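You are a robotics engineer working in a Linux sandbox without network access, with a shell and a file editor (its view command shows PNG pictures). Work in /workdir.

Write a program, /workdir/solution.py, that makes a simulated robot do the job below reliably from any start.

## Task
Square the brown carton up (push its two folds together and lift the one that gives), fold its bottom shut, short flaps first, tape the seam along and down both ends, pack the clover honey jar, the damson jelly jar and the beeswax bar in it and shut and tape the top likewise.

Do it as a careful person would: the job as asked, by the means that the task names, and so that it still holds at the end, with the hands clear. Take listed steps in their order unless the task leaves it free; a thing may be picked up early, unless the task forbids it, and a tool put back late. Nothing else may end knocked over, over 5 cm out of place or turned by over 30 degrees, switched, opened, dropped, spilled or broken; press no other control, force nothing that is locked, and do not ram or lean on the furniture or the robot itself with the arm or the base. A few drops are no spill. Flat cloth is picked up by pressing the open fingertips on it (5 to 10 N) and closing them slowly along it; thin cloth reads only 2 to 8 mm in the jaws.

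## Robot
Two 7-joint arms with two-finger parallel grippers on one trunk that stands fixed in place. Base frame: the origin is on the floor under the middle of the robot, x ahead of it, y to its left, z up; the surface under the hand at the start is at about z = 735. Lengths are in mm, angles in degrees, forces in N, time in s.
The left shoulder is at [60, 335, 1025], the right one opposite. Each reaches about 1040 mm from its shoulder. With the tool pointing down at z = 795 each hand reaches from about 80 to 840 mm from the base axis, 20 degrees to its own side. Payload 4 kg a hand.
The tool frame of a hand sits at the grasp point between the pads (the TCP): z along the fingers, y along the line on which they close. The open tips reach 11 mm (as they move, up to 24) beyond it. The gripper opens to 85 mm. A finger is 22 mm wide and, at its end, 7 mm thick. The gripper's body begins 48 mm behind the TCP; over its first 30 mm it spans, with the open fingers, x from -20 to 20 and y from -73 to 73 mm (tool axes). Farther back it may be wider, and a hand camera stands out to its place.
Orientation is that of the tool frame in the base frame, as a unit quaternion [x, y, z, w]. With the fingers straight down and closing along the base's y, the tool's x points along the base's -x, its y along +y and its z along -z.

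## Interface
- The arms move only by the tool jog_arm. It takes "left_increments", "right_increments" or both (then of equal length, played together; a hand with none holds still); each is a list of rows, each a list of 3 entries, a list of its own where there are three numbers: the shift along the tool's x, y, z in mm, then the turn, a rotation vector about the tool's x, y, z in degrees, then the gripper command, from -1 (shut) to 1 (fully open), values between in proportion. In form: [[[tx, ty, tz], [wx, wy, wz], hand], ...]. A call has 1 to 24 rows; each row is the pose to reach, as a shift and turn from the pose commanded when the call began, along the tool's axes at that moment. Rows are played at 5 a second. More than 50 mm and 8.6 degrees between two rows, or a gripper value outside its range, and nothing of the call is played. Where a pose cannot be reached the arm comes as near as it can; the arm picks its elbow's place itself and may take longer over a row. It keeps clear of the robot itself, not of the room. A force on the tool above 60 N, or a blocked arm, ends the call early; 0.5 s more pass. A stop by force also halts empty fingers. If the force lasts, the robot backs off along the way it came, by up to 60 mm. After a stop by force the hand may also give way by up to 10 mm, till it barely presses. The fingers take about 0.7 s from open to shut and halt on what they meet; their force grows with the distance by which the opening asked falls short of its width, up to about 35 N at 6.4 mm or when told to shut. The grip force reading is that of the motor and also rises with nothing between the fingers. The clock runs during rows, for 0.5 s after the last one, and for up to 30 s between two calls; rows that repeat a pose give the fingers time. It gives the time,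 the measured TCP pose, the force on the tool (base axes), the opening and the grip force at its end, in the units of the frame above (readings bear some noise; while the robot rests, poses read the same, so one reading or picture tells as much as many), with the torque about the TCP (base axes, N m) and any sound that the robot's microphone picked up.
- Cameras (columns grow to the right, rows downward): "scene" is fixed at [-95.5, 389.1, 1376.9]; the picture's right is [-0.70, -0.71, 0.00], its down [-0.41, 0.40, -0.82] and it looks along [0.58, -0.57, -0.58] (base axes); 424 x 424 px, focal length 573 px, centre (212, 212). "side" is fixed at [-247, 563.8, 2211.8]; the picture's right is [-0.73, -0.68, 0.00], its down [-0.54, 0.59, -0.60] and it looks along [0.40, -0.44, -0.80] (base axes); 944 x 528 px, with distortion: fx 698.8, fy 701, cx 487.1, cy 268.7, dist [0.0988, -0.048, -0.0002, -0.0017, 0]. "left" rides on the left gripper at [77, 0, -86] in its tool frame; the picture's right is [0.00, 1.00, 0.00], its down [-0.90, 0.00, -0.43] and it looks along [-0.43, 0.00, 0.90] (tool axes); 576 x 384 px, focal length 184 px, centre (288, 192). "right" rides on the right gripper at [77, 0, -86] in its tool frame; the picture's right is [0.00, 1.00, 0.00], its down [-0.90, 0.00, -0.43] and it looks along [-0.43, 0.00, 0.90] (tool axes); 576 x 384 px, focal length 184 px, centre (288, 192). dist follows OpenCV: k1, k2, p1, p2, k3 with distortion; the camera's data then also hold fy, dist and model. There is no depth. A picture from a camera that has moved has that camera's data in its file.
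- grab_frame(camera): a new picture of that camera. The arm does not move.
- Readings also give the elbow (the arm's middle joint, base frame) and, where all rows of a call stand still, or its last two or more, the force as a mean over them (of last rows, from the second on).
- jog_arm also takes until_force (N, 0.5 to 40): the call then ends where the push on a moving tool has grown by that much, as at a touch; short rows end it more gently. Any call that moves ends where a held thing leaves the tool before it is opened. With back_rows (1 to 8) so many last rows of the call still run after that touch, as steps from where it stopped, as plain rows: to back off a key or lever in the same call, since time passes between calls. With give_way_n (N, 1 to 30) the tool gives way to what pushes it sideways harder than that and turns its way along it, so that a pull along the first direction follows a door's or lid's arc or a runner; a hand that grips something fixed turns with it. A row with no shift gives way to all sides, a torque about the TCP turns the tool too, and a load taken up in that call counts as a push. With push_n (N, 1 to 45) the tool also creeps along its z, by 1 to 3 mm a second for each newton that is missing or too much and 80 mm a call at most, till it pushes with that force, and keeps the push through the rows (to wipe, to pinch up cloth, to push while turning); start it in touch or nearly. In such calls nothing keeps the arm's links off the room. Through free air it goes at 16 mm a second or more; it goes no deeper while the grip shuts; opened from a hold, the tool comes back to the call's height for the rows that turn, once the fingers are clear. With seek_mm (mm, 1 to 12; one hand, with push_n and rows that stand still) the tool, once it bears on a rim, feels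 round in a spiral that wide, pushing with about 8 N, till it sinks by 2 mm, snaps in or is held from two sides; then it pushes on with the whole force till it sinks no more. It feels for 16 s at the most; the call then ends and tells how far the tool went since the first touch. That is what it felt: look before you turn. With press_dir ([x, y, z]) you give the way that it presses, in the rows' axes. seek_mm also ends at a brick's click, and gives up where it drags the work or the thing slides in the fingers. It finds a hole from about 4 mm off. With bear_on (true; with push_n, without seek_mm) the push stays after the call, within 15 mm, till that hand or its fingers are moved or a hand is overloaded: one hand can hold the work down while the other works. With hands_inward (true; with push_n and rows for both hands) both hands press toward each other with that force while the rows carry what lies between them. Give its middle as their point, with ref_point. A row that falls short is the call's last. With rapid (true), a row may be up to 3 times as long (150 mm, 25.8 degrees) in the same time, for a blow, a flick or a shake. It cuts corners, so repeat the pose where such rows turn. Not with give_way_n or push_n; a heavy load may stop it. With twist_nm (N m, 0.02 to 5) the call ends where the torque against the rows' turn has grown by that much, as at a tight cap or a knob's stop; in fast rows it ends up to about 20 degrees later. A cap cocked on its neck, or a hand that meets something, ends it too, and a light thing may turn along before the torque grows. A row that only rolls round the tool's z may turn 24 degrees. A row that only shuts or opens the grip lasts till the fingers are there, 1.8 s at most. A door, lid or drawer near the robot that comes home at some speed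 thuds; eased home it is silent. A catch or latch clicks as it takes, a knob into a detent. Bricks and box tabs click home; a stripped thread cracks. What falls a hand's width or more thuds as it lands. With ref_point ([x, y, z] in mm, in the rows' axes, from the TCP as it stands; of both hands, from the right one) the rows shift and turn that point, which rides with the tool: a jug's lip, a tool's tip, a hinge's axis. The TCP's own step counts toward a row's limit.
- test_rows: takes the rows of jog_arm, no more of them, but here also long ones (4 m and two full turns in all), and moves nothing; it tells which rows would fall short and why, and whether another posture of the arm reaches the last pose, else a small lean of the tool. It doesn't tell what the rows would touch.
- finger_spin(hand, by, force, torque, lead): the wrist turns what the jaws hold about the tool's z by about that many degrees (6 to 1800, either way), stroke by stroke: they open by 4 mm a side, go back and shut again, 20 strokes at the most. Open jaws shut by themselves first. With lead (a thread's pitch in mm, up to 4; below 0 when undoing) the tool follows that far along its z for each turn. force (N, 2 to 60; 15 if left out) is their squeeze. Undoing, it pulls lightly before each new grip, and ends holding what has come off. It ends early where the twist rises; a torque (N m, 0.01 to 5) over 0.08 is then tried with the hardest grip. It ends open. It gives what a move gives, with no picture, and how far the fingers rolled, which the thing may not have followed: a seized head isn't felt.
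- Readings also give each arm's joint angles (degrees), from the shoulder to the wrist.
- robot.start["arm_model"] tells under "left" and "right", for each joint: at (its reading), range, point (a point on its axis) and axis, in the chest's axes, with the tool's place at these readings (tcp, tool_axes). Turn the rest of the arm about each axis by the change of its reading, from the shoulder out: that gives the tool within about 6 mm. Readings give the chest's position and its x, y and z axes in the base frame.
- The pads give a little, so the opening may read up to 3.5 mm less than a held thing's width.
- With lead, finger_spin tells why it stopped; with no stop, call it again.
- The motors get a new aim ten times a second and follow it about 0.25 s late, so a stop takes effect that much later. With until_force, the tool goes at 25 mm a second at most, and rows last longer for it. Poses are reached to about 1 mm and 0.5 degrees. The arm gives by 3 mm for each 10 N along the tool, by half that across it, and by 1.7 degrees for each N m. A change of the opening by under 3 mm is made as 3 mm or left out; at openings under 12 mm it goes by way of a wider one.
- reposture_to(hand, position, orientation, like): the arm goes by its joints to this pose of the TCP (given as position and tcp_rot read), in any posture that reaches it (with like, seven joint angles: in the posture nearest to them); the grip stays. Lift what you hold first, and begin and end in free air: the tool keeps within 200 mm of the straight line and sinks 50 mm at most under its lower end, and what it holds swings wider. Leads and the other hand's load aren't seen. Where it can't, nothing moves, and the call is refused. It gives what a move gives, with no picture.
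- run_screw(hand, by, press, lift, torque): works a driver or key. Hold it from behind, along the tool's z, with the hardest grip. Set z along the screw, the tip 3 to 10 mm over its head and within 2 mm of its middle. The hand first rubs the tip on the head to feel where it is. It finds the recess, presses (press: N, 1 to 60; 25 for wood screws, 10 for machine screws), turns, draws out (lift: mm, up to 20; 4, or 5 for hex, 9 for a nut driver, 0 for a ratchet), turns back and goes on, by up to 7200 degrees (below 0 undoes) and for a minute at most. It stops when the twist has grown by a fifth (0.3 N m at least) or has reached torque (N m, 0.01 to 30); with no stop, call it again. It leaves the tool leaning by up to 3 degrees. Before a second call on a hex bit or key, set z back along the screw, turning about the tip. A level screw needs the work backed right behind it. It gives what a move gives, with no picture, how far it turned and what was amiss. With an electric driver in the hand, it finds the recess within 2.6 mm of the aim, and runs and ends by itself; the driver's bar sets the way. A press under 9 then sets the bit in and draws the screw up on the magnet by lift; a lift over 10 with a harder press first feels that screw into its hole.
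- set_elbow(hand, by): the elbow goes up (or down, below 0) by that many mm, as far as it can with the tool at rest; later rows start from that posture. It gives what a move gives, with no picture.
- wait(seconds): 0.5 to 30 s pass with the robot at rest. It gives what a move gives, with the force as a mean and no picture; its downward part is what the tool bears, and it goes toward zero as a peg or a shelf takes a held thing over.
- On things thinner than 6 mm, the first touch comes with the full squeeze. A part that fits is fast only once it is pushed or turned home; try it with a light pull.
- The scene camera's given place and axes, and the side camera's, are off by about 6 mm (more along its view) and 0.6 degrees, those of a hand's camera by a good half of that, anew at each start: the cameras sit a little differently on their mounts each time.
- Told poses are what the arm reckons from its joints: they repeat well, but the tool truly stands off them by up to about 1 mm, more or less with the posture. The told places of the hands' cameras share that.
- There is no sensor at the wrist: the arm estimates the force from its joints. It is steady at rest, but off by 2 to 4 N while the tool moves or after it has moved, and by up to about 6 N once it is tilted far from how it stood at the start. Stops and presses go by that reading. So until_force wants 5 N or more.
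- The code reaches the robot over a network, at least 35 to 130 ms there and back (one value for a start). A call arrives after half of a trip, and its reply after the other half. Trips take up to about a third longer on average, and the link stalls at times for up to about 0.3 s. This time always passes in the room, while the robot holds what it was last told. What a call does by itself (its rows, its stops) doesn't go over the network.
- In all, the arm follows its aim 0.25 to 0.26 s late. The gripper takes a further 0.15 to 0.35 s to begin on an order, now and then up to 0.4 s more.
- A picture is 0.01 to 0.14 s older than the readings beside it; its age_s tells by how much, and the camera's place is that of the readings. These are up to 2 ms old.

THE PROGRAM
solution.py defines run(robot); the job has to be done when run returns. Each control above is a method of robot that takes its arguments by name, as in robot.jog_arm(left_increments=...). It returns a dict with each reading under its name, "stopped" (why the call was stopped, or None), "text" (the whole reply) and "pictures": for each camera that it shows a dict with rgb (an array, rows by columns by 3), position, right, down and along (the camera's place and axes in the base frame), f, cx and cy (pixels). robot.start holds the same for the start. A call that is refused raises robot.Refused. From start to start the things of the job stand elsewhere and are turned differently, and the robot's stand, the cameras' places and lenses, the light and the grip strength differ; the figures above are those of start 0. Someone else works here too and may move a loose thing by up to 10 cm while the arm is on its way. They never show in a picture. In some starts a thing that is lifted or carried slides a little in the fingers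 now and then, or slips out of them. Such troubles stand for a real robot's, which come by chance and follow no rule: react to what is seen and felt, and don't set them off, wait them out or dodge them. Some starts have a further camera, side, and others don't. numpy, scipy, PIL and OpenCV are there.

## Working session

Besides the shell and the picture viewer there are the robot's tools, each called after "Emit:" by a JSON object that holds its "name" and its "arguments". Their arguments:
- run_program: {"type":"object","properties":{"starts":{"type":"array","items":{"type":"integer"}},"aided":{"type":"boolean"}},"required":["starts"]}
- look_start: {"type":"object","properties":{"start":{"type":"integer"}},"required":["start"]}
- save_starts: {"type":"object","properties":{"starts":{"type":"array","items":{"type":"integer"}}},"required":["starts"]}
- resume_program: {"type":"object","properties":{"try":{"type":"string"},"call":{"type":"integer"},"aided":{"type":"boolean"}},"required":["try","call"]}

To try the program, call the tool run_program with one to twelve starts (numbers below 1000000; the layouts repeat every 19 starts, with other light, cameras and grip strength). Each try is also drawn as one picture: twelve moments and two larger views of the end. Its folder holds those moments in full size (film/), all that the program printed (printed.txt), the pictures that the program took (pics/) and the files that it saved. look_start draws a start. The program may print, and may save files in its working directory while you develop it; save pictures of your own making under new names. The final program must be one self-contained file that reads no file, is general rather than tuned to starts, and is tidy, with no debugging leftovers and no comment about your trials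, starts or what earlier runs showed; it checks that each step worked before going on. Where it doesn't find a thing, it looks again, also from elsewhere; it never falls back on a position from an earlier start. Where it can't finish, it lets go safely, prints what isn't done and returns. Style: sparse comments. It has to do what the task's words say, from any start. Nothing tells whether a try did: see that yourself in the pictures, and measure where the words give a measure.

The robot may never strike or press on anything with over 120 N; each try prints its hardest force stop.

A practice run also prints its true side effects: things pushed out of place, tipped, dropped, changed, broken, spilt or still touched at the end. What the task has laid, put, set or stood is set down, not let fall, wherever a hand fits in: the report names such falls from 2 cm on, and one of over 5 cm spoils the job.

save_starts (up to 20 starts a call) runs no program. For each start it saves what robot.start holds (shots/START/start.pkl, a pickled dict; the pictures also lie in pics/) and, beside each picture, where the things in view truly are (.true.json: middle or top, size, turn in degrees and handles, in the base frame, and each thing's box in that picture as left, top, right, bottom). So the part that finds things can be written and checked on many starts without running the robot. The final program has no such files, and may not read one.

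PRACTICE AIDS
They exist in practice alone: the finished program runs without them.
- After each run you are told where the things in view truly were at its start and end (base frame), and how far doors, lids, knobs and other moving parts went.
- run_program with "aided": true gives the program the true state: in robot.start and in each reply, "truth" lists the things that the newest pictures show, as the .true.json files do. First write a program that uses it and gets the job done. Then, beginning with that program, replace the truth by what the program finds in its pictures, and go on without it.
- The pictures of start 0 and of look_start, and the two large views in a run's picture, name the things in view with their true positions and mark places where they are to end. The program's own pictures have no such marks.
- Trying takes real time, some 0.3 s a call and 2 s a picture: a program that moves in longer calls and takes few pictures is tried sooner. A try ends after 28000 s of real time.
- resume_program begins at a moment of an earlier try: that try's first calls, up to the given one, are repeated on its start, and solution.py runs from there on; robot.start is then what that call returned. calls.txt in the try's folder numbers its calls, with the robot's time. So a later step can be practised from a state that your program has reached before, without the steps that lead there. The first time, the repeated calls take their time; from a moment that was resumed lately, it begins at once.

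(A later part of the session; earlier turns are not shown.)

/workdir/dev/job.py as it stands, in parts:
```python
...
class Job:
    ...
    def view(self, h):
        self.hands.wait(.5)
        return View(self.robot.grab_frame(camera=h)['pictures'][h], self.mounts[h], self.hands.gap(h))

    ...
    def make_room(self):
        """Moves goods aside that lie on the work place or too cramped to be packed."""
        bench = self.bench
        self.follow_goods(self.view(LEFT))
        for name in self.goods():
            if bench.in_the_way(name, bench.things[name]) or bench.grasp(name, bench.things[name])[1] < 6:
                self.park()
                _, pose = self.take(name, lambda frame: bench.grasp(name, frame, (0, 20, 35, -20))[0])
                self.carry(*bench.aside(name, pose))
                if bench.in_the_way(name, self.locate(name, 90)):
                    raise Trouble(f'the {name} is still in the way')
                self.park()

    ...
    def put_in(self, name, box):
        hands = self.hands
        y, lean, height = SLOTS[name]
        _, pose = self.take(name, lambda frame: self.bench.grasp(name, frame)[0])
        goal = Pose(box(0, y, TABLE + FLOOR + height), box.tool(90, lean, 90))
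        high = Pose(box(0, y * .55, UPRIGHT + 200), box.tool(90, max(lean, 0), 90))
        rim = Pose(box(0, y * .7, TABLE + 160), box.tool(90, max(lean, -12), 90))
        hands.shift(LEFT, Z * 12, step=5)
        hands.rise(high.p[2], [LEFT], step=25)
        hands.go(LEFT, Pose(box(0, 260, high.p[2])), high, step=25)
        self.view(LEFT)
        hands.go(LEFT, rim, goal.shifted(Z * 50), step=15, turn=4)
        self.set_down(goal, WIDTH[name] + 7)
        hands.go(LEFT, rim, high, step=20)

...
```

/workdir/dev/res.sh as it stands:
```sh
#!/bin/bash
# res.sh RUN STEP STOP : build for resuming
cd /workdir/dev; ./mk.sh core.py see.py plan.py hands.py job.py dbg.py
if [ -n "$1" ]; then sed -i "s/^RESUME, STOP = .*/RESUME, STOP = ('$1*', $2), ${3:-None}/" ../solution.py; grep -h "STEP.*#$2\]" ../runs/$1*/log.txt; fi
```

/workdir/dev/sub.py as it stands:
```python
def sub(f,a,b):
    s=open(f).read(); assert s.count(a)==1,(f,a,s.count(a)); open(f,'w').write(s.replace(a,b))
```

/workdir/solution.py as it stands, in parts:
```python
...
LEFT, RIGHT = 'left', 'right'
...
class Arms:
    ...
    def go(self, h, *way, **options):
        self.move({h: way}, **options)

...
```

```bash
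cd /workdir/dev; cat hands.py; cat plan.py
```

```text
class Hands(Arms):
    """What the hands do to the carton, given where it is."""

    def drag_flat(self, way):
        """Slides the flat carton along a list of frames under two fingertips."""
        middle = way[len(way) // 2].yaw
        flip = middle - wrap(middle, 180)

        def leaning(h, frame, z, lean):
            point = frame.turned(-flip)(0, SIDE[h] * 95, z)
            R = tool(np.clip(middle - flip, -10, 25), 12, middle - flip + SIDE[h] * 90)
            R = rot(np.cross(Z, shoulder(h) - way[0].origin), lean) @ R
            return tip_at(point + Z * (11 * abs(R[2, 0]) + 7 * abs(R[2, 1])), R)
        leans = {h: min((0, 10, 20, 30), key=lambda lean: strain(h, leaning(h, way[0], TABLE + 200, lean))) for h in HANDS}

        def on(h, frame, z):
            return leaning(h, frame, z, leans[h])
        self.both(on, (way[0], TABLE + 200), (way[0], TABLE + 40))
        self.both(on, (way[0], TABLE + 20), step=10)
        self.both(on, (way[0], TABLE + 5), step=3)
        self.dbg('press')
        self.both(on, *[(frame, TABLE + 5) for frame in way[1:]], step=12, turn=4)
        self.both(on, (way[-1], TABLE + 30), step=8)

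    def open_tube(self, flat):
        """Pushes the two folds together and swings the right one up until the walls stand square."""
        def finger(h, y, z, lean=10):
            return tip_at(flat(0, y, z), flat.tool(0, lean, 90 * SIDE[h]))

        def outside(h, z):
            return finger(h, SIDE[h] * (FLAT_END + 17), z)

        def tip(h):
            return flat.local(self.position(h) + self.orientation(h)[:, 2] * tip_length(0))
        self.both(outside, (SAFE - 20,), (TABLE + 45,))
        self.both(outside, (TABLE + 22,), step=10)
        level = {}
        for h, above in ((LEFT, .3), (RIGHT, 7.)):
            if not self.touch(h, -Z * 28, 5) or tip(h)[2] > TABLE + 7:
                raise Trouble('the table was not felt beside the folds')
            level[h] = tip(h)[2] + above
        self.both(lambda h: outside(h, level[h]), ())
        self.go(LEFT, finger(LEFT, FLAT_END + 7, level[LEFT]), step=4)
        if not self.touch(RIGHT, flat.R @ Y * 42, 8):
            raise Trouble('the folds were not felt')
        y = {h: tip(h)[1] for h in HANDS}
        self.dbg(f'folds {y} {level}')

        def stage(h, angle, squeeze, lean):
            if h == LEFT:
                return finger(h, y[h] - squeeze * .8, level[h] + (lean - 10) * .06, lean)
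            return finger(h, y[h] + squeeze + 2 * HALF_WIDTH * (cos(2) - cos(angle)),
                          level[h] + 2 * HALF_WIDTH * (sin(angle) - sin(2)))
        self.both(stage, (2, 9, 10), step=1)
        self.both(stage, (8, 9, 10), step=1)
        self.dbg('a8')
        keys = np.array([(8, 9, 10), (20, 5, 10), (40, 3, 25), (65, 3, 42), (86, 3, 42)], float)
        for a, b in zip(keys, keys[1:]):
            self.both(stage, *np.linspace(a, b, 9)[1:])
        self.dbg('a86', True)
        return Frame(*flat(0, tip(LEFT)[1] - 7 - END)[:2], flat.yaw)

    def clasp_tube(self, tube):
        """Brings the fingertips from the folds onto the end walls, keeping the tube from springing back."""
        high = {LEFT: -22., RIGHT: 42.}
        self.both(lambda h: clasp(h, tube, ON_SIDE + high[h], gap=0), (), step=8, turn=4)
        self.dbg('slid', True)
        self.both(lambda h, k: clasp(h, tube, ON_SIDE + 12 * k + high[h] * (1 - k), gap=85 * k),
                  *[(k,) for k in np.linspace(0, 1, 9)[1:]])
        self.both(clasp, (tube, ON_SIDE + 6), step=3)
        self.dbg('opened', True)

    def roll_over(self, start, low, goal, high, gap=60., lean=52., skew=0.):
        """Turns the clasped carton a quarter about its long axis, near side up, and sets it down."""
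        def hand(h, frame, z, roll, squeeze):
            return clasp(h, frame, z, roll, squeeze, gap, lean, skew)
        self.both(hand, (start, low, 0, 7), step=1.5, letting_go=True)
        self.dbg('squeeze')
        peak = TABLE + 165
        way = []
        for k in np.linspace(0, 1, 21):
            base = low + (high - low) * k + 12
            way.append((start.toward(goal, k), base + (peak - base) * sin(180 * k) ** .6, 90 * k, 7))
        # A fingertip that lifts off stops the call and slackens the clasp: clasp again and go on.
        for again in range(6):
            stopped = self.attempt({h: [hand(h, *row) for row in way] for h in HANDS}, step=12)
            if not stopped:
                break
            self.dbg('rollstop ' + stopped)
            if LOST not in stopped or again == 5:
                raise Trouble(stopped)
            way = way[np.argmin([angle_between(hand(LEFT, *row).R, self.orientation(LEFT)) for row in way]):]
        self.dbg('rolled', True)
        self.both(hand, (goal, high, 90, 6), (goal, high - 5, 90, 2), step=2, letting_go=True)
        self.both(hand, (goal, high - 5, 90, -22), step=4, letting_go=True)

    def reach_ends(self, box, height, lean=48):
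        self.both(clasp, (box, SAFE - 15, 72, -35, 60, min(lean, 40)), (box, height, 72, -22, 60, lean))

    def leave_ends(self, box, height, lean=48):
        self.both(clasp, (box, height + 15, 80, -35, 60, lean), (box, SAFE - 15, 72, -45, 60, min(lean, 40)), step=25)

    def turn_over(self, box, low, goal, high):
        """Takes the stiff carton between the hands and turns it a quarter."""
        self.reach_ends(box, low)
        self.both(clasp, *[(box, low, roll, -22, 60, 48) for roll in (48, 24, 0)], step=20)
        self.both(clasp, (box, low, 0, 0, 60, 52), step=5)
        self.roll_over(box, low, goal, high)
        self.leave_ends(goal, high)

    def slide(self, box, goal, height):
        """Slides the stiff carton along the table between the hands."""
        def hand(h, frame, squeeze):
            return clasp(h, frame, height + 25, 72, squeeze, 60, 30)
        self.reach_ends(box, height + 25, 30)
        self.both(hand, (box, 5), step=4)
        self.dbg('slide', True)
        self.both(hand, *[(box.toward(goal, k), 5) for k in (.25, .5, .75, 1)], step=8, turn=3, letting_go=True)
        self.both(hand, (goal, -22), step=4, letting_go=True)
        self.leave_ends(goal, height + 25, 30)

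    def square(self, tube, goal, bend):
        """Takes both short flaps, works the corners past square so that they stay, and puts the carton at the goal."""
        def pinch(h, frame, skew, z, gap):
            return Pose(Frame(frame.x, frame.y, frame.yaw)(0, SIDE[h] * HALF_LENGTH, ON_FLAPS + z), frame.tool(180 + skew), gap)
        self.both(pinch, (tube, tube.skew, 190, 48))
        self.both(pinch, (tube, tube.skew, 113, 48), step=20)
        self.grip({h: 0. for h in HANDS})
        self.dbg('pinched', True)
        if not all(1 < self.gap(h) < 8 for h in HANDS):
            self.grip({h: 48. for h in HANDS})
            raise Trouble('a short flap was missed')
        self.both(pinch, (goal, 0, 113, 0), (goal, bend, 113, 0), step=10, turn=4)
        self.wait(15)
        self.both(pinch, (goal, 0, 113, 0), turn=4)
        self.grip({h: 48. for h in HANDS})
        self.both(pinch, (goal, 0, 190, 48), step=20)

    @staticmethod
    def on_short_flap(h, box, height, angle, radius, x=0., reach=11.):
        inward = radius * sin(angle) - reach * np.clip((90 - angle) / 15, -1, 1)
        return box(x, SIDE[h] * (HALF_LENGTH - inward), height + SHORT_HINGE + radius * cos(angle) + 2)

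    def fold_long_flaps(self, hands, box, height, y):
        """Folds the near flap with the left hand, the far one with the right, and keeps them pressed."""
        def tip(h, inward, z):
            point = box(-SIDE[h] * (HALF_WIDTH - inward), y, height + LONG_HINGE + z)
            return tip_at(point, box.tool(90 - SIDE[h] * 90, 45, SIDE[h] * 90))
        self.move({h: [tip(h, 25, 110), tip(h, -30, 110), tip(h, -30, 74)] for h in hands})
        arc = [(a, np.interp(a, (0, 25, 55), (70, 58, 48))) for a in np.linspace(0, 102, 18)]
        self.move({h: [tip(h, r * sin(a) - 14 * cos(a), r * cos(a) + 7 * sin(a)) for a, r in arc] for h in hands}, step=10)

    def leave_long_flaps(self, box):
        self.wait(15)
        self.both(lambda h, out, up: self.aim[h].shifted(box.R @ (-SIDE[h] * out, 0, up)),
                  (8, 35), (25, 75), (28, 135), step=20)

    def fold_bottom(self, box):
        """Bends the short flaps far enough in to stay level, then folds the long flaps over them."""
        def tip(h, angle):
            point = self.on_short_flap(h, box, ON_FLAPS, angle, 56)
            return tip_at(point, box.tool(90, np.interp(angle, (105, 150), (22, 10)), SIDE[h] * 90))
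        self.both(lambda h: tip(h, -20).shifted(Z * 70), ())
        self.both(tip, *[(a,) for a in np.linspace(-20, 150, 22)], step=12)
        self.dbg('deep', True)
        self.wait(10)
        self.both(lambda h: self.aim[h].shifted(Z * 175), (), step=15)
        self.dbg('short', True)
        self.fold_long_flaps(HANDS, box, ON_FLAPS, 0)
        self.dbg('long', True)
        self.leave_long_flaps(box)

    def fold_top(self, box):
        """One open hand keeps both short flaps down on the jars until the first long flap lies over them."""
        def tip(h, angle):
            if h == RIGHT:
                point = self.on_short_flap(h, box, UPRIGHT, angle, np.interp(angle, (50, 98), (58, 45)), 40, 9)
                return tip_at(point, box.tool(180, 40, -90))
            point = self.on_short_flap(h, box, UPRIGHT, angle, np.interp(angle, (50, 98), (58, 68)), -33, 1)
            R = box.tool(0, np.interp(angle, (50, 95), (20, 0)), 90)
            return tip_at(point - 42.5 * R[:, 1], R, 85.)
        self.both(lambda h: tip(h, -22).shifted(Z * 70), ())
        self.both(tip, *[(a,) for a in np.linspace(-22, 98, 18)], step=12)
        self.shift(RIGHT, Z * 100, step=15)
        self.go(LEFT, tip_at(box(-33, 0, TABLE + 71), box.tool(0), 85.), step=4)
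        self.dbg('short', True)
        self.fold_long_flaps([RIGHT], box, UPRIGHT, -45)
        self.dbg('far', True)
        self.shift(LEFT, Z * 125, step=15)
        self.fold_long_flaps([LEFT], box, UPRIGHT, -15)
        self.dbg('long', True)
        self.leave_long_flaps(box)

    def tape(self, box, height, gun_axes, roller_place, firmer):
        """Rolls one strip up the right end, along the seam and down the left end, and cuts it.

        The left hand keeps the long flaps down meanwhile. The gun's axes and roller are given in the right tool's frame.
        """
        top = height + LID

        def gun(y, z, pitch):
            R = box.R @ rot(X, pitch) @ np.column_stack([-Z, -Y, -X]) @ gun_axes.T
            return Pose(box(0, y, top + z) - R @ roller_place, R, 0.)

        def straddle(z, gap=60.):
            return tip_at(box(0, 78, top + 7 + z), box.tool(90, 40, 90), gap)

        def aside(z):
            return tip_at(box(58, 15, top + 6 + z), box.tool(45, 42, 45))

        def roller():
            return box.local(self.position(RIGHT) + self.orientation(RIGHT) @ roller_place) - Z * top

        def lag(y, z):
            return roller()[1:] - (y, z)

        def press(y, z, pitch, outward, wanted, free):
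            """Presses the roller on the card until the arm gives by so much more than in free air; returns that aim."""
            aim = np.array([y, z], float)
            for _ in range(7):
                self.go(RIGHT, gun(*aim, pitch), step=3, turn=3)
                missing = wanted + firmer - (lag(*aim) - free) @ outward
                show(f'missing {missing:.1f} free {free} aim {aim}')
                if -1 < missing < .7:
                    return aim
                aim -= np.multiply(outward, np.clip(1.1 * missing, -5, 4))
            raise Trouble('the card was not felt with the roller')

        def show(tag, picture=False):
            self.dbg(f'{tag} roller {roller()}', picture, [RIGHT])

        def roll_up():
            self.go(RIGHT, gun(-190, 60, 25), step=25, turn=6)
            self.go(RIGHT, gun(-150, 0, 33), gun(-136, -TAIL - 8, 33), step=15)
            self.go(RIGHT, gun(-134, -TAIL, 33), step=3)
            free = lag(-134, -TAIL)
            wall, _ = press(-touching, -TAIL, 33, (-1, 0), 7.3, free)
            self.go(RIGHT, gun(wall, -12, 33), step=5)
            show('upA')
            self.go(RIGHT, gun(wall, 14, 33), gun(-112, 15, 20), gun(-108, 11, 12), step=3, turn=3)
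            return press(-100, 7.5, 6, (0, 1), 5., free)[1]

        def roll_along(level):
            self.go(RIGHT, gun(-70, level, -3), gun(-25, level, -6), step=7, turn=3)
            show('half', True)
            self.go(LEFT, straddle(-4, 68), straddle(40, 68), step=6, letting_go=True)
            self.go(LEFT, aside(40).shifted(box.R @ (20, 60, 0)), aside(20))
            self.go(LEFT, aside(-10), step=4)
            self.go(RIGHT, gun(40, level, -12), step=7, turn=3)
            show('mid')
            # Left to itself, the elbow would now swing back over the shoulder toward the trunk.
            self.lower_elbow(RIGHT, 1315)
            show('elbow')
            self.go(RIGHT, gun(105, level, -20), step=7, turn=3)
            show('endtop')
            self.go(RIGHT, gun(120, level + 1, -20), gun(127, level, -22), gun(131, 6, -28), step=3, turn=3)

        def roll_down():
            self.go(RIGHT, gun(131, 5, -52), gun(131, 2, -52), gun(131, -1, -52), turn=4)
            wall, _ = press(touching, -7, -52, (1, 0), 6., lag(131, -1))
            self.go(RIGHT, gun(wall, -TAIL, -52), step=5)
            show('wallB', True)
            heard = len(self.sounds)
            for pitch in (-40, -34, -28, -22):
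                if 'snap' not in self.sounds[heard:]:
                    self.go(RIGHT, gun(wall, -TAIL, pitch), turn=2)
                    show(f'cut{pitch}')
            self.go(RIGHT, gun(160, -TAIL, -35), gun(170, 40, -25), step=12)

        def withdraw():
            _, y, z = roller()
            if z < 30:
                self.shift(RIGHT, box.R @ (0, 35 * np.sign(y) * (abs(y) > END), 0), step=12)
                self.shift(RIGHT, Z * (80 - z), step=12)
            self.shift(LEFT, Z * 30, step=15, letting_go=True)
            self.shift(LEFT, -170 * self.aim[LEFT].R[:, 2], letting_go=True)
            if y > 60:
                show('up')
                self.lower_elbow(RIGHT, 1360)
                show('elbow')
            self.go(RIGHT, gun(np.clip(y, -190, 100), 80, 0), gun(-190, 80, 10), step=25, turn=6)
            show('back')
        touching = END + ROLLER_RADIUS - 7
        self.rise(top + 200, [RIGHT], step=25)
        self.go(LEFT, straddle(110), straddle(60))
        self.go(LEFT, straddle(0), step=8)
        self.go(LEFT, straddle(-9), step=3)
        self.dbg('straddle', True, [LEFT])
        try:
            roll_along(roll_up())
            roll_down()
        finally:
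            withdraw()


FOOTPRINTS = {
    FLAT: [(rectangle(-128, 128, -186, 188), 13)],
    GUN: [(np.vstack([circle(*ROLL, ROLL_RADIUS), circle(*ROLLER, 16), [(-46, -30), (-46, 28)]]), 60),
          (rectangle(-153, -23, -29, -6), 45)],
    CARTON: [(rectangle(-FLANK, FLANK, -END, END), 230)],
    BAR: [(rectangle(-43, 43, -21, 21), 25)],
    CLOVER: [(circle(0, 0, 27), 67)], DAMSON: [(circle(0, 0, 27), 67)]}
WIDTH = {CLOVER: 54., DAMSON: 54., BAR: 42., GUN: 22.}
# Where each thing goes along the carton, how the hand leans to fit in there, and how high it grips.
SLOTS = {CLOVER: (77.5, -20., 52.), DAMSON: (-76.5, 40., 52.), BAR: (0., 15., 28.)}
GUN_GRIP, GUN_LEAN, GUN_HEIGHT = (-44., -17.3), 45., TABLE + 29


def footprint(name, frame):
    """Points round a thing, at the height of its top."""
    points = []
    for outline, height in FOOTPRINTS[name]:
        hull = cv2.convexHull(np.float32(outline))[:, 0]
        for a, b in zip(hull, np.roll(hull, -1, axis=0)):
            points.append(prism(np.linspace(a, b, math.ceil(norm(b - a) / 8), endpoint=False), TABLE + height))
    return frame.place(np.vstack(points))


def hand_balls(pose):
    """The hand and wrist as balls: x, y, z and radius."""
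    half = pose.gap / 2
    balls = [(0, 0, z, 45) for z in (-90, -130, -180, -240, -300)] + [(-42, 0, -102, 22)]
    for side in (-1, 1):
        balls += [(0, side * (half + 1), 2, 11), (0, side * (half + 7), -18, 13), (0, side * (42 + half / 4), -45, 21),
                  (0, side * 45, -72, 21), (80, side * 18, -99, 24)]
    balls = np.array(balls, float)
    return np.column_stack([pose.p + balls[:, :3] @ pose.R.T, balls[:, 3]])


def load_balls(name, frame, lift=0.):
    return np.column_stack([prism(footprint(name, frame)[:, :2], TABLE + lift), np.zeros(len(footprint(name, frame)))])


def clearance(balls, obstacles):
    """The least distance from balls to posts that stand on the table; below them it counts sideways."""
    above = np.maximum(balls[:, 2:3] - obstacles[:, 2], 0)
    return (np.hypot(cdist(balls[:, :2], obstacles[:, :2]), above) - balls[:, 3:]).min()


def gun_grip(gun, lean, turn=180.):
    return Pose(gun(*GUN_GRIP, GUN_HEIGHT), gun.tool(turn, lean, 180), 55.)


def clasp(h, frame, height, roll=0., squeeze=0., gap=85., lean=58., skew=0.):
    """A hand's fingertips on an end wall, with the carton rolled about its long axis."""
    side = SIDE[h]
    R = rot(Y, roll - 72) @ tool(side * 90, lean, side * 90)
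    point = frame(0, side * (END + 11 * abs(R[1, 0]) - squeeze), height - side * skew * sin(roll))
    return tip_at(point, frame.R @ R, gap)


class Bench:
    """The table top as surveyed: its near edge, what stands fixed on it or ends it, and the loose things."""

    def __init__(self, views, things):
        self.things = things
        cell = 5.
        xs, ys = np.arange(110, 900, cell), np.arange(-950, 650, cell)
        grid = np.stack(np.broadcast_arrays(xs[:, None], ys, TABLE), axis=-1)
        bare, plain = (np.uint8(np.max([view.sample(mask(view), view.project(grid)) for view in views], axis=0) > .6)
                       for mask in (View.table, View.plain))
        covered = np.zeros_like(bare)
        for name, frame in things.items():
            for outline, _ in FOOTPRINTS[name]:
                cells = (frame.place(prism(outline, 0))[:, :2] - (xs[0], ys[0])) / cell
                cv2.fillPoly(covered, [cv2.convexHull(np.int32(np.rint(cells[:, ::-1])))], 1)
        middle = (ys > -700) & (ys < 400) & (covered == 0)
        share = (bare * middle).sum(axis=1) / middle.sum(axis=1)
        self.edge = xs[(share < .55) & (xs < 420)].max(initial=130) + cell
        free = bare | cv2.dilate(covered, np.ones((3, 3)))
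        free[xs < self.edge + 15] = free[(xs[:, None] < 500) & (abs(ys + 150) < 600) & (plain == 0)] = 1
        count, labels = cv2.connectedComponents(cv2.morphologyEx(1 - free, cv2.MORPH_OPEN, np.ones((3, 3))))
        maybe_hidden = cv2.dilate(covered, np.ones((17, 17))) > 0
        self.blocked = (labels > 0) & (np.bincount(labels[~maybe_hidden], minlength=count)[labels] > 80)
        self.corner, self.cell = np.array([xs[0], ys[0]]), cell
        shell = self.blocked & (cv2.erode(np.uint8(self.blocked), np.ones((3, 3))) == 0)
        inner = self.blocked & (cv2.erode(np.uint8(self.blocked), np.ones((41, 41))) == 0)
        inner[np.arange(len(xs)) % 4 > 0] = inner[:, np.arange(len(ys)) % 4 > 0] = False
        self.fixed = prism(grid[shell | inner][:, :2], TABLE + 270)
        ahead = self.fixed[(abs(self.fixed[:, 1] + 275) < 205) & (self.fixed[:, 0] > 480), 0]
        self.work = Frame(min(max(445, self.edge + 122), ahead.min(initial=900) - 139), -205, 25)
        self.halfway = Frame(self.work.x, self.work.y - 45, 12)
        self.swept = np.vstack([hand_balls(clasp(LEFT, frame, height, 0, -22)) for frame, height in
                                ((self.work.turned(-25), ON_SIDE - 22), (self.halfway, ON_SIDE), (self.work, ON_FLAPS))])

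    def loose(self, *but):
        return np.vstack([footprint(name, frame) for name, frame in self.things.items() if name not in but])

    def obstacles(self, *but):
        return np.vstack([self.fixed, self.loose(*but)])

    def bears(self, frame):
        """Whether a place lies well on the table."""
        i, j = np.int32((frame.origin[:2] - self.corner) / self.cell)
        return frame.x > self.edge + 45 and not self.blocked[i, j]

    def grasp(self, name, frame, leans=()):
        """The best pose to take a jar or the bar in, by default leaning as for packing, and how much room that has."""
        obstacles, height = self.obstacles(name), TABLE + SLOTS[name][2]
        turns = [t for t in frame.yaw + np.arange(-2, 3) * 180 if -15 <= t <= 310] if name == BAR else range(0, 301, 15)

        def rated(turn, lean):
            pose = Pose(frame(0, 0, height), tool(turn, lean, turn), 85. if name != BAR else 70.)
            room = min(clearance(hand_balls(pose), obstacles), 25) - strain(LEFT, pose) - strain(LEFT, pose.shifted(Z * 200))
            return room - abs(turn - 100) / 50 - abs(lean) / 8, pose, room
        return max((rated(turn, lean) for turn in turns for lean in leans or SLOTS[name][1:2]),
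                   key=lambda option: option[0])[1:]

    def in_the_way(self, name, frame, margin=0.):
        points = footprint(name, frame)
        on_work = (points[:, 1] < 60 + margin) & (points[:, 0] < self.work.x + 145 + margin)
        return on_work.any() or clearance(self.swept, points) < 20 + margin

    def aside(self, name, pose):
        """A roomy place left of the work for a thing held in a pose, and how high to carry it there."""
        frame, obstacles = self.things[name], self.obstacles(name)
        others = [other for key, other in self.things.items() if key != name and key in GOODS]

        def rated(goal):
            room = clearance(np.array([[goal.x, goal.y, TABLE, 0]]), obstacles)
            shortage = max(0, 85 - room) + sum(max(0, 125 - goal.distance(other)) for other in others)
            return 6 * (shortage + strain(LEFT, pose.shifted(goal.origin - frame.origin))) + goal.distance(frame)

        def way_room(goal, lift):
            balls = np.vstack([hand_balls(pose.shifted(Z * lift)), load_balls(name, frame, lift)])
            steps = np.linspace(0, 1, 2 + int(goal.distance(frame) / 12))
            return [clearance(balls + np.r_[(goal.origin - frame.origin) * k, 0], obstacles) for k in steps]
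        goals = [Frame(x, y, frame.yaw) for x in range(280, 621, 20) for y in range(115, 400, 20)]
        goals = sorted((goal for goal in goals if self.bears(goal) and not self.in_the_way(name, goal, 10)), key=rated)
        goals = [goal for goal in goals[:60] if self.grasp(name, goal)[1] > 15]
        for lift in (20, 85):
            for goal in goals:
                room = way_room(goal, lift)
                if rated(goal) < rated(goals[0]) + 150 and min(room) > min(6, room[0] - 1):
                    return goal, lift
        raise Trouble(f'no place was found for the {name}')

    def gun_stand(self):
        """The nearest place where the gun is out of the way and can be taken from behind."""
        gun, obstacles = self.things[GUN], self.obstacles(GUN, FLAT)

        def rated(goal):
            grip = gun_grip(goal, GUN_LEAN)
            room = clearance(np.vstack([load_balls(GUN, goal), hand_balls(grip)]), obstacles)
            shortage = max(0, 20 - room) + strain(RIGHT, grip) + max(0, self.edge + 110 - goal.x)
            return 10 * shortage + goal.distance(gun) + 2 * abs(wrap(goal.yaw - gun.yaw))
        return min((Frame(x, y, yaw) for x in range(440, 541, 20) for y in (-620, -640) for yaw in (5, 15, 25)), key=rated)

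    def flat_way(self, flat, goal):
        """Frames along which the flat carton slides to a goal with the most room."""
        obstacles = self.obstacles(FLAT, CARTON)

        def way(back, moved, turned):
            middle = flat.toward(goal, moved)
            middle = Frame(middle.x - back, middle.y, flat.toward(goal, turned).yaw)
            return [a.toward(b, k) for a, b in ((flat, middle), (middle, goal)) for k in (.25, .5, .75, 1)]

        def rated(option):
            frames = way(*option)
            room = [clearance(load_balls(FLAT, frame), obstacles) - max(0, self.edge + 60 - frame.x) for frame in frames]
            return sum(min(r, 15) for r in room) + 5 * min(min(room), 8) - option[0] / 10 - 3 * abs(option[1] - option[2])
        return way(*max(((b, m, t) for b in (0, 25, 50, 90) for m in (.1, .5, .9) for t in (.1, .5, .9)), key=rated))
```

```bash
cd /workdir/dev; cat see.py; cat sm.sh lg.sh; nproc; free -g
```

```text
# The carton, measured from the middle of its walls.
HALF_LENGTH, HALF_WIDTH, CARD = 110., 75., 3.5
SHORT_HINGE, LONG_HINGE, SHORT_FLAP, LONG_FLAP = 47., 50.5, 76., 77.
END, FLANK, RIM = HALF_LENGTH + CARD, HALF_WIDTH + CARD, LONG_HINGE + LONG_FLAP
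LID = LONG_HINGE + CARD / 2
ON_FLAPS, ON_SIDE, UPRIGHT = TABLE + 126.5, TABLE + FLANK, TABLE + 52.5
FLAT_END, SLOT = HALF_LENGTH + HALF_WIDTH, HALF_LENGTH - HALF_WIDTH

# The tape gun: x from handle to roller, y toward the roll.
ROLL, ROLL_RADIUS = (36.1, 9.6), 54.4
ROLLER, ROLLER_RADIUS = (141., -51.3), 13.
TAIL = 56.

CLOVER, DAMSON, BAR = 'clover honey jar', 'damson jelly jar', 'beeswax bar'
FLAT, CARTON, GUN = 'flat carton', 'carton', 'tape gun'
GOODS = (CLOVER, DAMSON, BAR)
WARMTH, REDNESS, YELLOWNESS = np.array([(1, 0, -1), (1, 0, 0), (.5, .5, -1)], np.float32)


def rectangle(x0, x1, y0, y1):
    return np.array([(x0, y0), (x1, y0), (x1, y1), (x0, y1)], float)


def circle(x, y, radius):
    return np.array([(x + radius * cos(a), y + radius * sin(a)) for a in range(0, 360, 15)])


def prism(polygon, *heights):
    return np.vstack([np.column_stack([polygon, np.full(len(polygon), z)]) for z in heights])


class Shape:
    """Convex parts, each an outline with a top and perhaps a foot, and the colour in which their edges show."""
    folds, give = (0.,), .01

    def __init__(self, colour, period, *parts, skews=(0.,)):
        self.colour, self.period, self.skews = colour, period, skews
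        self.outlines = [part[0] for part in parts]
        self.top = parts[0][1]
        self.parts = [prism(*part) for part in parts]
        self.radius = max(np.linalg.norm(outline, axis=1).max() for outline in self.outlines)

    def at(self, frame):
        return [frame.place(part) for part in self.parts]

    def border(self, frame, step=8.):
        """Points along the outline of the top, and the inward normals there."""
        points, inward = [], []
        for outline in self.outlines:
            corners = frame.place(prism(outline, self.top))
            for a, b in zip(corners, np.roll(corners, -1, axis=0)):
                shares = np.linspace(0, 1, 2 * math.ceil(norm(b - a) / step) + 1)[1::2]
                points += [a + k * (b - a) for k in shares]
                inward += [unit((a[1] - b[1], b[0] - a[0]))] * len(shares)
        return np.array(points), np.array(inward)


class Folded(Shape):
    """The carton with its upper short flaps folded in, and the long ones at the frame's angles."""
    folds, give = range(36, 91, 6), 2.

    def __init__(self, height):
        super().__init__(WARMTH, 180, (rectangle(-FLANK, FLANK, -END, END), height + LID))
        self.hinge = height + LONG_HINGE
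        self.parts = [np.vstack([prism(rectangle(-FLANK, FLANK, -HALF_LENGTH, HALF_LENGTH), self.hinge + 1),
                                 prism(rectangle(-HALF_WIDTH, HALF_WIDTH, -END, END), height + SHORT_HINGE, TABLE + 2)])]

    def at(self, frame):
        flaps = [[(side * (HALF_WIDTH + CARD * cos(a) - r * sin(a)), y, self.hinge + CARD * sin(a) + r * cos(a))
                  for r in (12, LONG_FLAP) for y in (-108, 108)] for side, a in zip((-1, 1), frame.folds)]
        return [frame.place(part) for part in self.parts + flaps]


def jar(foot):
    return Shape(REDNESS, 1, (circle(0, 0, 26.9), foot + 67))


def bar(foot):
    return Shape(YELLOWNESS, 180, (rectangle(-42.5, 42.5, -21.2, 21.2), foot + 25, foot + 1))


def carton(top, **options):
    return Shape(WARMTH, 180, (rectangle(-FLANK, FLANK, -END, END), top, TABLE + 2), **options)


SHEET = Shape(WARMTH, 180, (rectangle(-127, 127, -FLAT_END, FLAT_END), TABLE + 11))
SHAPES = {
    FLAT: Shape(WARMTH, 360, (rectangle(-127.7, 127.7, -183, SLOT), TABLE + 14, TABLE + 11),
                (rectangle(-126.1, 126.1, SLOT, 183.4), TABLE + 9, TABLE + 3),
                (rectangle(-50, 50, -184.3, 187.1), TABLE + 9, TABLE + 3)),
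    GUN: Shape(WARMTH, 360, (circle(*ROLL, ROLL_RADIUS), TABLE + 56, TABLE + 5),
               (rectangle(-152.8, -23.6, -28.1, -6.5), TABLE + 43.5, TABLE + 15.4)),
    BAR: bar(TABLE), CLOVER: jar(TABLE), DAMSON: jar(TABLE)}
TUBE = carton(ON_FLAPS + RIM - 2, skews=(0., -12., -24., -36., -48., 12.))
OPEN_BOX = carton(UPRIGHT + RIM - 2)
ON_ITS_SIDE = Shape(WARMTH, 360, (rectangle(-LONG_HINGE, LID, 3 - END, 3 + END), ON_SIDE + FLANK, TABLE + 2),
                    (rectangle(1 - RIM, -LONG_HINGE, 3 - HALF_LENGTH, 3 + HALF_LENGTH), ON_SIDE + FLANK))
BOTTOM_UP, SHUT_BOX = Folded(ON_FLAPS), Folded(UPRIGHT)


Edges = namedtuple('Edges', 'weights normals pixels seen whole')


class View:
    """A hand camera's picture; mount is how far that camera sits off its told place (mm and degrees)."""
    FINGERS = np.array([(0, 384), (60, 290), (150, 250), (198, 216), (232, 216), (226, 262), (212, 300), (236, 318)])

    def __init__(self, picture, mount, gap=85.):
        self.rgb = np.asarray(picture['rgb'], np.float32)
        self.place = np.array(picture['position'], float)
        self.axes = np.array([picture[k] for k in ('right', 'down', 'along')], float)
        self.f, self.centre = picture['f'], np.array([picture['cx'], picture['cy']]) - .5
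        self.mount = mount
        self.clear = np.zeros(self.rgb.shape[:2], np.float32)
        self.clear[3:-3, 3:-3] = 1
        half = self.FINGERS if gap > 78 else self.FINGERS[:4]
        hand = np.vstack([half, (half * (-1, 1) + (2 * self.centre[0], 0))[::-1]])
        cv2.fillPoly(self.clear, [hand.astype(np.int32)], 0)

    def project(self, points):
        p = (points - self.place) @ self.axes.T - self.mount[:3]
        p = p + np.cross(p, np.radians(self.mount[3:]))
        return self.centre + self.f * p[..., :2] / np.maximum(p[..., 2:], 1.)

    @staticmethod
    def sample(image, pixels):
        flat = pixels.astype(np.float32).reshape(len(pixels), -1, 2)
        return cv2.remap(image, flat, None, cv2.INTER_LINEAR).reshape(pixels.shape[:-1] + image.shape[2:])

    def colours(self, points):
        pixels = self.project(points)
        return self.sample(self.rgb, pixels)[self.sample(self.clear, pixels) > .99]

    def table(self):
        """Which pixels have the table's blue."""
        red, green, blue = cv2.split(cv2.GaussianBlur(self.rgb, (0, 0), .8))
        tint = (blue - red) / (blue + red + 20)
        usual = np.median(tint[(tint > .07) & (self.clear > 0)])
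        return ((tint > .55 * usual) & (blue > green) & (green > red)).astype(np.float32) * self.clear

    def plain(self):
        """Which pixels are neither hidden nor washed out."""
        return (self.rgb.min(axis=2) < 200) * self.clear

    def silhouette(self, parts):
        """Points on the outline of convex parts, as weights on their corners, with outward normals."""
        corners = self.project(np.vstack(parts)).astype(np.float32)
        first = np.cumsum([0] + [len(part) for part in parts])
        hulls = [a + cv2.convexHull(corners[a:b], returnPoints=False)[:, 0] for a, b in zip(first, first[1:])]
        weights, normals = [], []
        for hull in hulls:
            for i, j in zip(hull, np.roll(hull, -1)):
                edge = corners[j] - corners[i]
                count = min(60, round(norm(edge) / 3))
                for k in (np.arange(count) + .5) / max(count, 1):
                    pixel = (corners[i] + k * edge).tolist()
                    if all(other is hull or cv2.pointPolygonTest(corners[other], pixel, True) < -1.5 for other in hulls):
                        weights.append(np.bincount([i, j], [1 - k, k], len(corners)))
                        normals.append(unit((edge[1], -edge[0])))
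        return np.reshape(weights, (-1, len(corners))), np.reshape(normals, (-1, 2))

    def edges(self, parts, colour, reach):
        """Looks across the outline for the place where the colour ends."""
        weights, normals = self.silhouette(parts)
        pixels = self.project(weights @ np.vstack(parts))
        seen = self.sample(self.clear, pixels) > .99 if len(pixels) else np.zeros(0, bool)
        weights, normals, pixels = weights[seen], normals[seen], pixels[seen]
        if not seen.any():
            return Edges(weights, normals, pixels, 0, len(seen))
        steps = np.arange(-reach - 1, reach + 1.1, .25)
        image = cv2.GaussianBlur(self.rgb @ colour, (0, 0), .7)
        profile = self.sample(image, pixels[:, None] + steps[:, None] * normals[:, None])
        fall, steps = profile[:, :-6] - profile[:, 6:], steps[3:-3]
        best = np.argmax(fall * np.exp(-(steps / (2 * reach)) ** 2), axis=1)
        strength = fall[np.arange(len(fall)), best]
        share = np.maximum(fall - .6 * strength[:, None], 0) * (abs(steps - steps[best][:, None]) < 1.6) + 1e-9
        found = (strength > 7) & (best > 0) & (best < len(steps) - 1)
        pixels = pixels + normals * (share @ steps / share.sum(axis=1))[:, None]
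        return Edges(weights[found], normals[found], pixels[found], seen.sum(), len(seen))


def fit(views, things, reaches=(5, 3, 2), mounts=()):
    """Fits things, each a shape and its rough frame, to the edges in the views; also the mounts, if given.

    Each frame that is returned tells which share of its outline was seen, and which share of that fits.
    """
    prior = np.concatenate([(f.x, f.y, f.yaw, f.skew, *f.folds) for _, f in things] + [np.zeros(6 * len(mounts))])
    spread = np.concatenate([(30, 30, 10, 15 if len(shape.skews) > 1 else shape.give, 10, 10)
                             for shape, _ in things] + [(2, 2, 8, .25, .25, .25)] * len(mounts))
    split = 6 * len(things)
    numbers = np.concatenate([prior[:split], *mounts])

    def unpack(numbers):
        for mount, values in zip(mounts, numbers[split:].reshape(-1, 6)):
            mount[:] = values
        return [Frame(*values) for values in numbers[:split].reshape(-1, 6)]

    def misses(numbers):
        corners = [np.vstack(shape.at(frame)) for (shape, _), frame in zip(things, unpack(numbers))]
        return [np.concatenate([((view.project(edge.weights @ points) - edge.pixels) * edge.normals).sum(axis=1)
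                                for view, edge in zip(views, row)]) for points, row in zip(corners, edges)]

    def errors(numbers):
        off, soft = np.concatenate(misses(numbers)), .2 * reach
        return np.r_[np.sign(off) * np.sqrt(np.log1p((off / soft) ** 2)) * soft, (numbers - prior) / spread * .6]
    for reach in reaches:
        edges = [[view.edges(shape.at(frame), shape.colour, reach) for view in views]
                 for (shape, _), frame in zip(things, unpack(numbers))]
        numbers = least_squares(errors, numbers, x_scale=spread, max_nfev=10).x
    frames = unpack(numbers)
    for frame, off, row in zip(frames, misses(numbers), edges):
        seen = sum(edge.seen for edge in row)
        frame.seen = seen / max(1, sum(edge.whole for edge in row))
        frame.fits = (abs(off) < 1.5).sum() / max(1, seen)
    return frames


def search(views, shape, near, reach, yaws=None, count=1, cell=3.):
    """The likeliest places of a shape within reach of a frame, each with a score of up to 1."""
    margin = int(shape.radius * (1.25 if len(shape.skews) > 1 else 1) / cell) + 2
    span = int(reach / cell) + margin
    xs, ys = (middle + cell * np.arange(-span, span + 1) for middle in (near.x, near.y))
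    grid = np.stack(np.broadcast_arrays(xs[:, None], ys, shape.top), axis=-1)
    slope, votes = np.zeros((2, len(xs), len(ys)), np.float32), .3
    for view in views:
        pixels = view.project(grid)
        clear = cv2.erode(view.sample(view.clear, pixels), np.ones((5, 5))) > .99
        steep = np.array(np.gradient(cv2.GaussianBlur(view.sample(view.rgb @ shape.colour, pixels), (0, 0), 1.2)))
        slope += steep / np.maximum(np.hypot(*steep), 6) * clear
        votes = votes + clear
    slope /= np.float32(votes)
    if yaws is None:
        yaws = np.arange(-shape.period / 2, shape.period / 2, math.degrees(2 * cell / shape.radius))
    poses = [Frame(0, 0, yaw, skew) for yaw in yaws for skew in shape.skews]
    rows, columns = len(xs) - 2 * margin, len(ys) - 2 * margin
    best, which = np.full((rows, columns), -1.), np.zeros((rows, columns), int)
    for k, pose in enumerate(poses):
        points, inward = shape.border(pose, 3 * cell)
        score = sum(a * slope[0, i:i + rows, j:j + columns] + b * slope[1, i:i + rows, j:j + columns] for (i, j), (a, b)
                    in zip(np.int32(np.rint(points[:, :2] / cell)) + margin, np.float32(inward))) / len(points)
        which[score > best] = k
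        best = np.maximum(best, score)
    places = []
    for _ in range(count):
        i, j = np.unravel_index(best.argmax(), best.shape)
        places.append(Frame(xs[i + margin], ys[j + margin], poses[which[i, j]].yaw, poses[which[i, j]].skew))
        places[-1].score = best[i, j]
        cv2.circle(best, (int(j), int(i)), int(40 / cell), -1, -1)
    return places


def colour_at(views, points):
    """The mean colour that the views show at some points."""
    samples = np.vstack([view.colours(points) for view in views])
    return samples.mean(axis=0) if len(samples) > 2 else np.full(3, np.nan)


def patch(frame, xs, ys, zs):
    return frame.place(np.stack(np.meshgrid(xs, ys, zs), axis=-1).reshape(-1, 3))


def slot_to_left(views, sheet):
    """Turns the flat carton's frame so that the slot between its flaps lies at positive y."""
    across = np.r_[-115:-60:6, 65:120:6]

    def darkest(side):
        levels = [colour_at([view], patch(sheet, across, y, TABLE + 12)).sum() for view in views
                  for y in side * SLOT + np.arange(-14, 15, 2)]
        levels = np.reshape(levels, (len(views), -1))
        return sum(np.median(row) - row.min() for row in levels if not np.isnan(row).any())
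    return sheet if darkest(1) >= darkest(-1) else sheet.turned(-180 * np.sign(sheet.yaw or 1))


def tape_share(views, box, places):
    """At which share of some places (y, z) round the carton's middle the views show tape."""
    def tint(view, xs, y, z):
        red, _, blue = colour_at([view], patch(box, xs, y, z))
        return (red - blue) / (red + blue + 20)

    def shows(view, y, z):
        card = tint(view, np.r_[-54:-35:3, 36:55:3], y, z)
        return all(tint(view, side * np.arange(7, 16, 2), y, z) > card + .04 for side in (-1, 1))
    return np.mean([any(shows(view, y, z) for view in views) for y, z in places])


def looks_like(name, views, frame, top):
    """Tells things with like outlines apart by the colour of their tops."""
    middle = Frame(*frame(*ROLL)[:2]) if name == GUN else frame
    red, green, blue = colour_at(views, patch(middle, *[np.linspace(-16, 16, 17)] * 2, top))
    if name == BAR:
        return green - blue > max(10, min(1.4 * (red - green) + 6, .24 * (green + blue)))
    if name == GUN:
        return red > green + 50
    if name == DAMSON:
        return red > green + 1 and red + blue > 2 * green + 7
    return name != CLOVER or red - 1 <= green < blue + 10


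def find(views, name, shape, near, reach, yaws=None):
    """Where the views show a thing within reach of a frame, or None."""
    large = shape.radius > 100
    outline = SHEET if name == FLAT else shape
    for place in search(views, outline, near, reach, yaws, *((2, 4.) if large else (4, 3.))):
        if place.score > (.25 if large else .5):
            place = slot_to_left(views, place) if name == FLAT else place
            place = max((Frame(place.x, place.y, place.yaw, place.skew, fold, fold) for fold in shape.folds),
                        key=lambda f: sum(len(view.edges(shape.at(f), shape.colour, 4).pixels) for view in views))
            frame, = fit(views, [(shape, place)], (7, 4, 2) if large else (4, 2))
            if frame.fits > .5 and looks_like(name, views, frame, shape.top):
                return frame
    return None
#!/bin/bash
# summary of runs: sm.sh 052 053
for p in "$@"; do for r in /workdir/runs/$p*; do echo "== $(basename $r): $(grep -v '^real' $r/printed.txt | tr '\n' ';' | cut -c1-600) $(grep real $r/printed.txt)"
grep -E "TAPE|NOTE|odd|rollstop" $r/log.txt | sed -E 's/np.float64//g; s/ t=[0-9.]+//; s/^ +//' | cut -c1-200; done; done
#!/bin/bash
# lg.sh RUN 'from' 'to' : compact log
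awk "/$2/,/${3:-XXXX}/" /workdir/runs/$1*/log.txt | grep -v "^  File\|^    \|^Trace\|^$" | sed -E 's/; the commanded pose.*//; s/np.float64//g; s/ST([0-9]+) ([a-z]+=-?[0-9]+ )*/ST\1 /; s/  +/ /g; s/ T \[[^]]*\]//' | cut -c1-${4:-200}
2
               total        used        free      shared  buff/cache   available
Mem:               3           0           3           0           0           3
Swap:              0           0           0
```

```bash
cd /workdir/dev; python - <<'E'
from sub import sub
sub('job.py', "        self.view(LEFT)\n        hands.go(LEFT, rim, goal", "        hands.go(LEFT, rim, goal")
E
./res.sh; grep -c HOOK ../solution.py; df -h /workdir | tail -1; du -sh /workdir/runs
```

```text
0
/dev/vda        252G  3.7G   78G   5% /
2.2G	/workdir/runs
```

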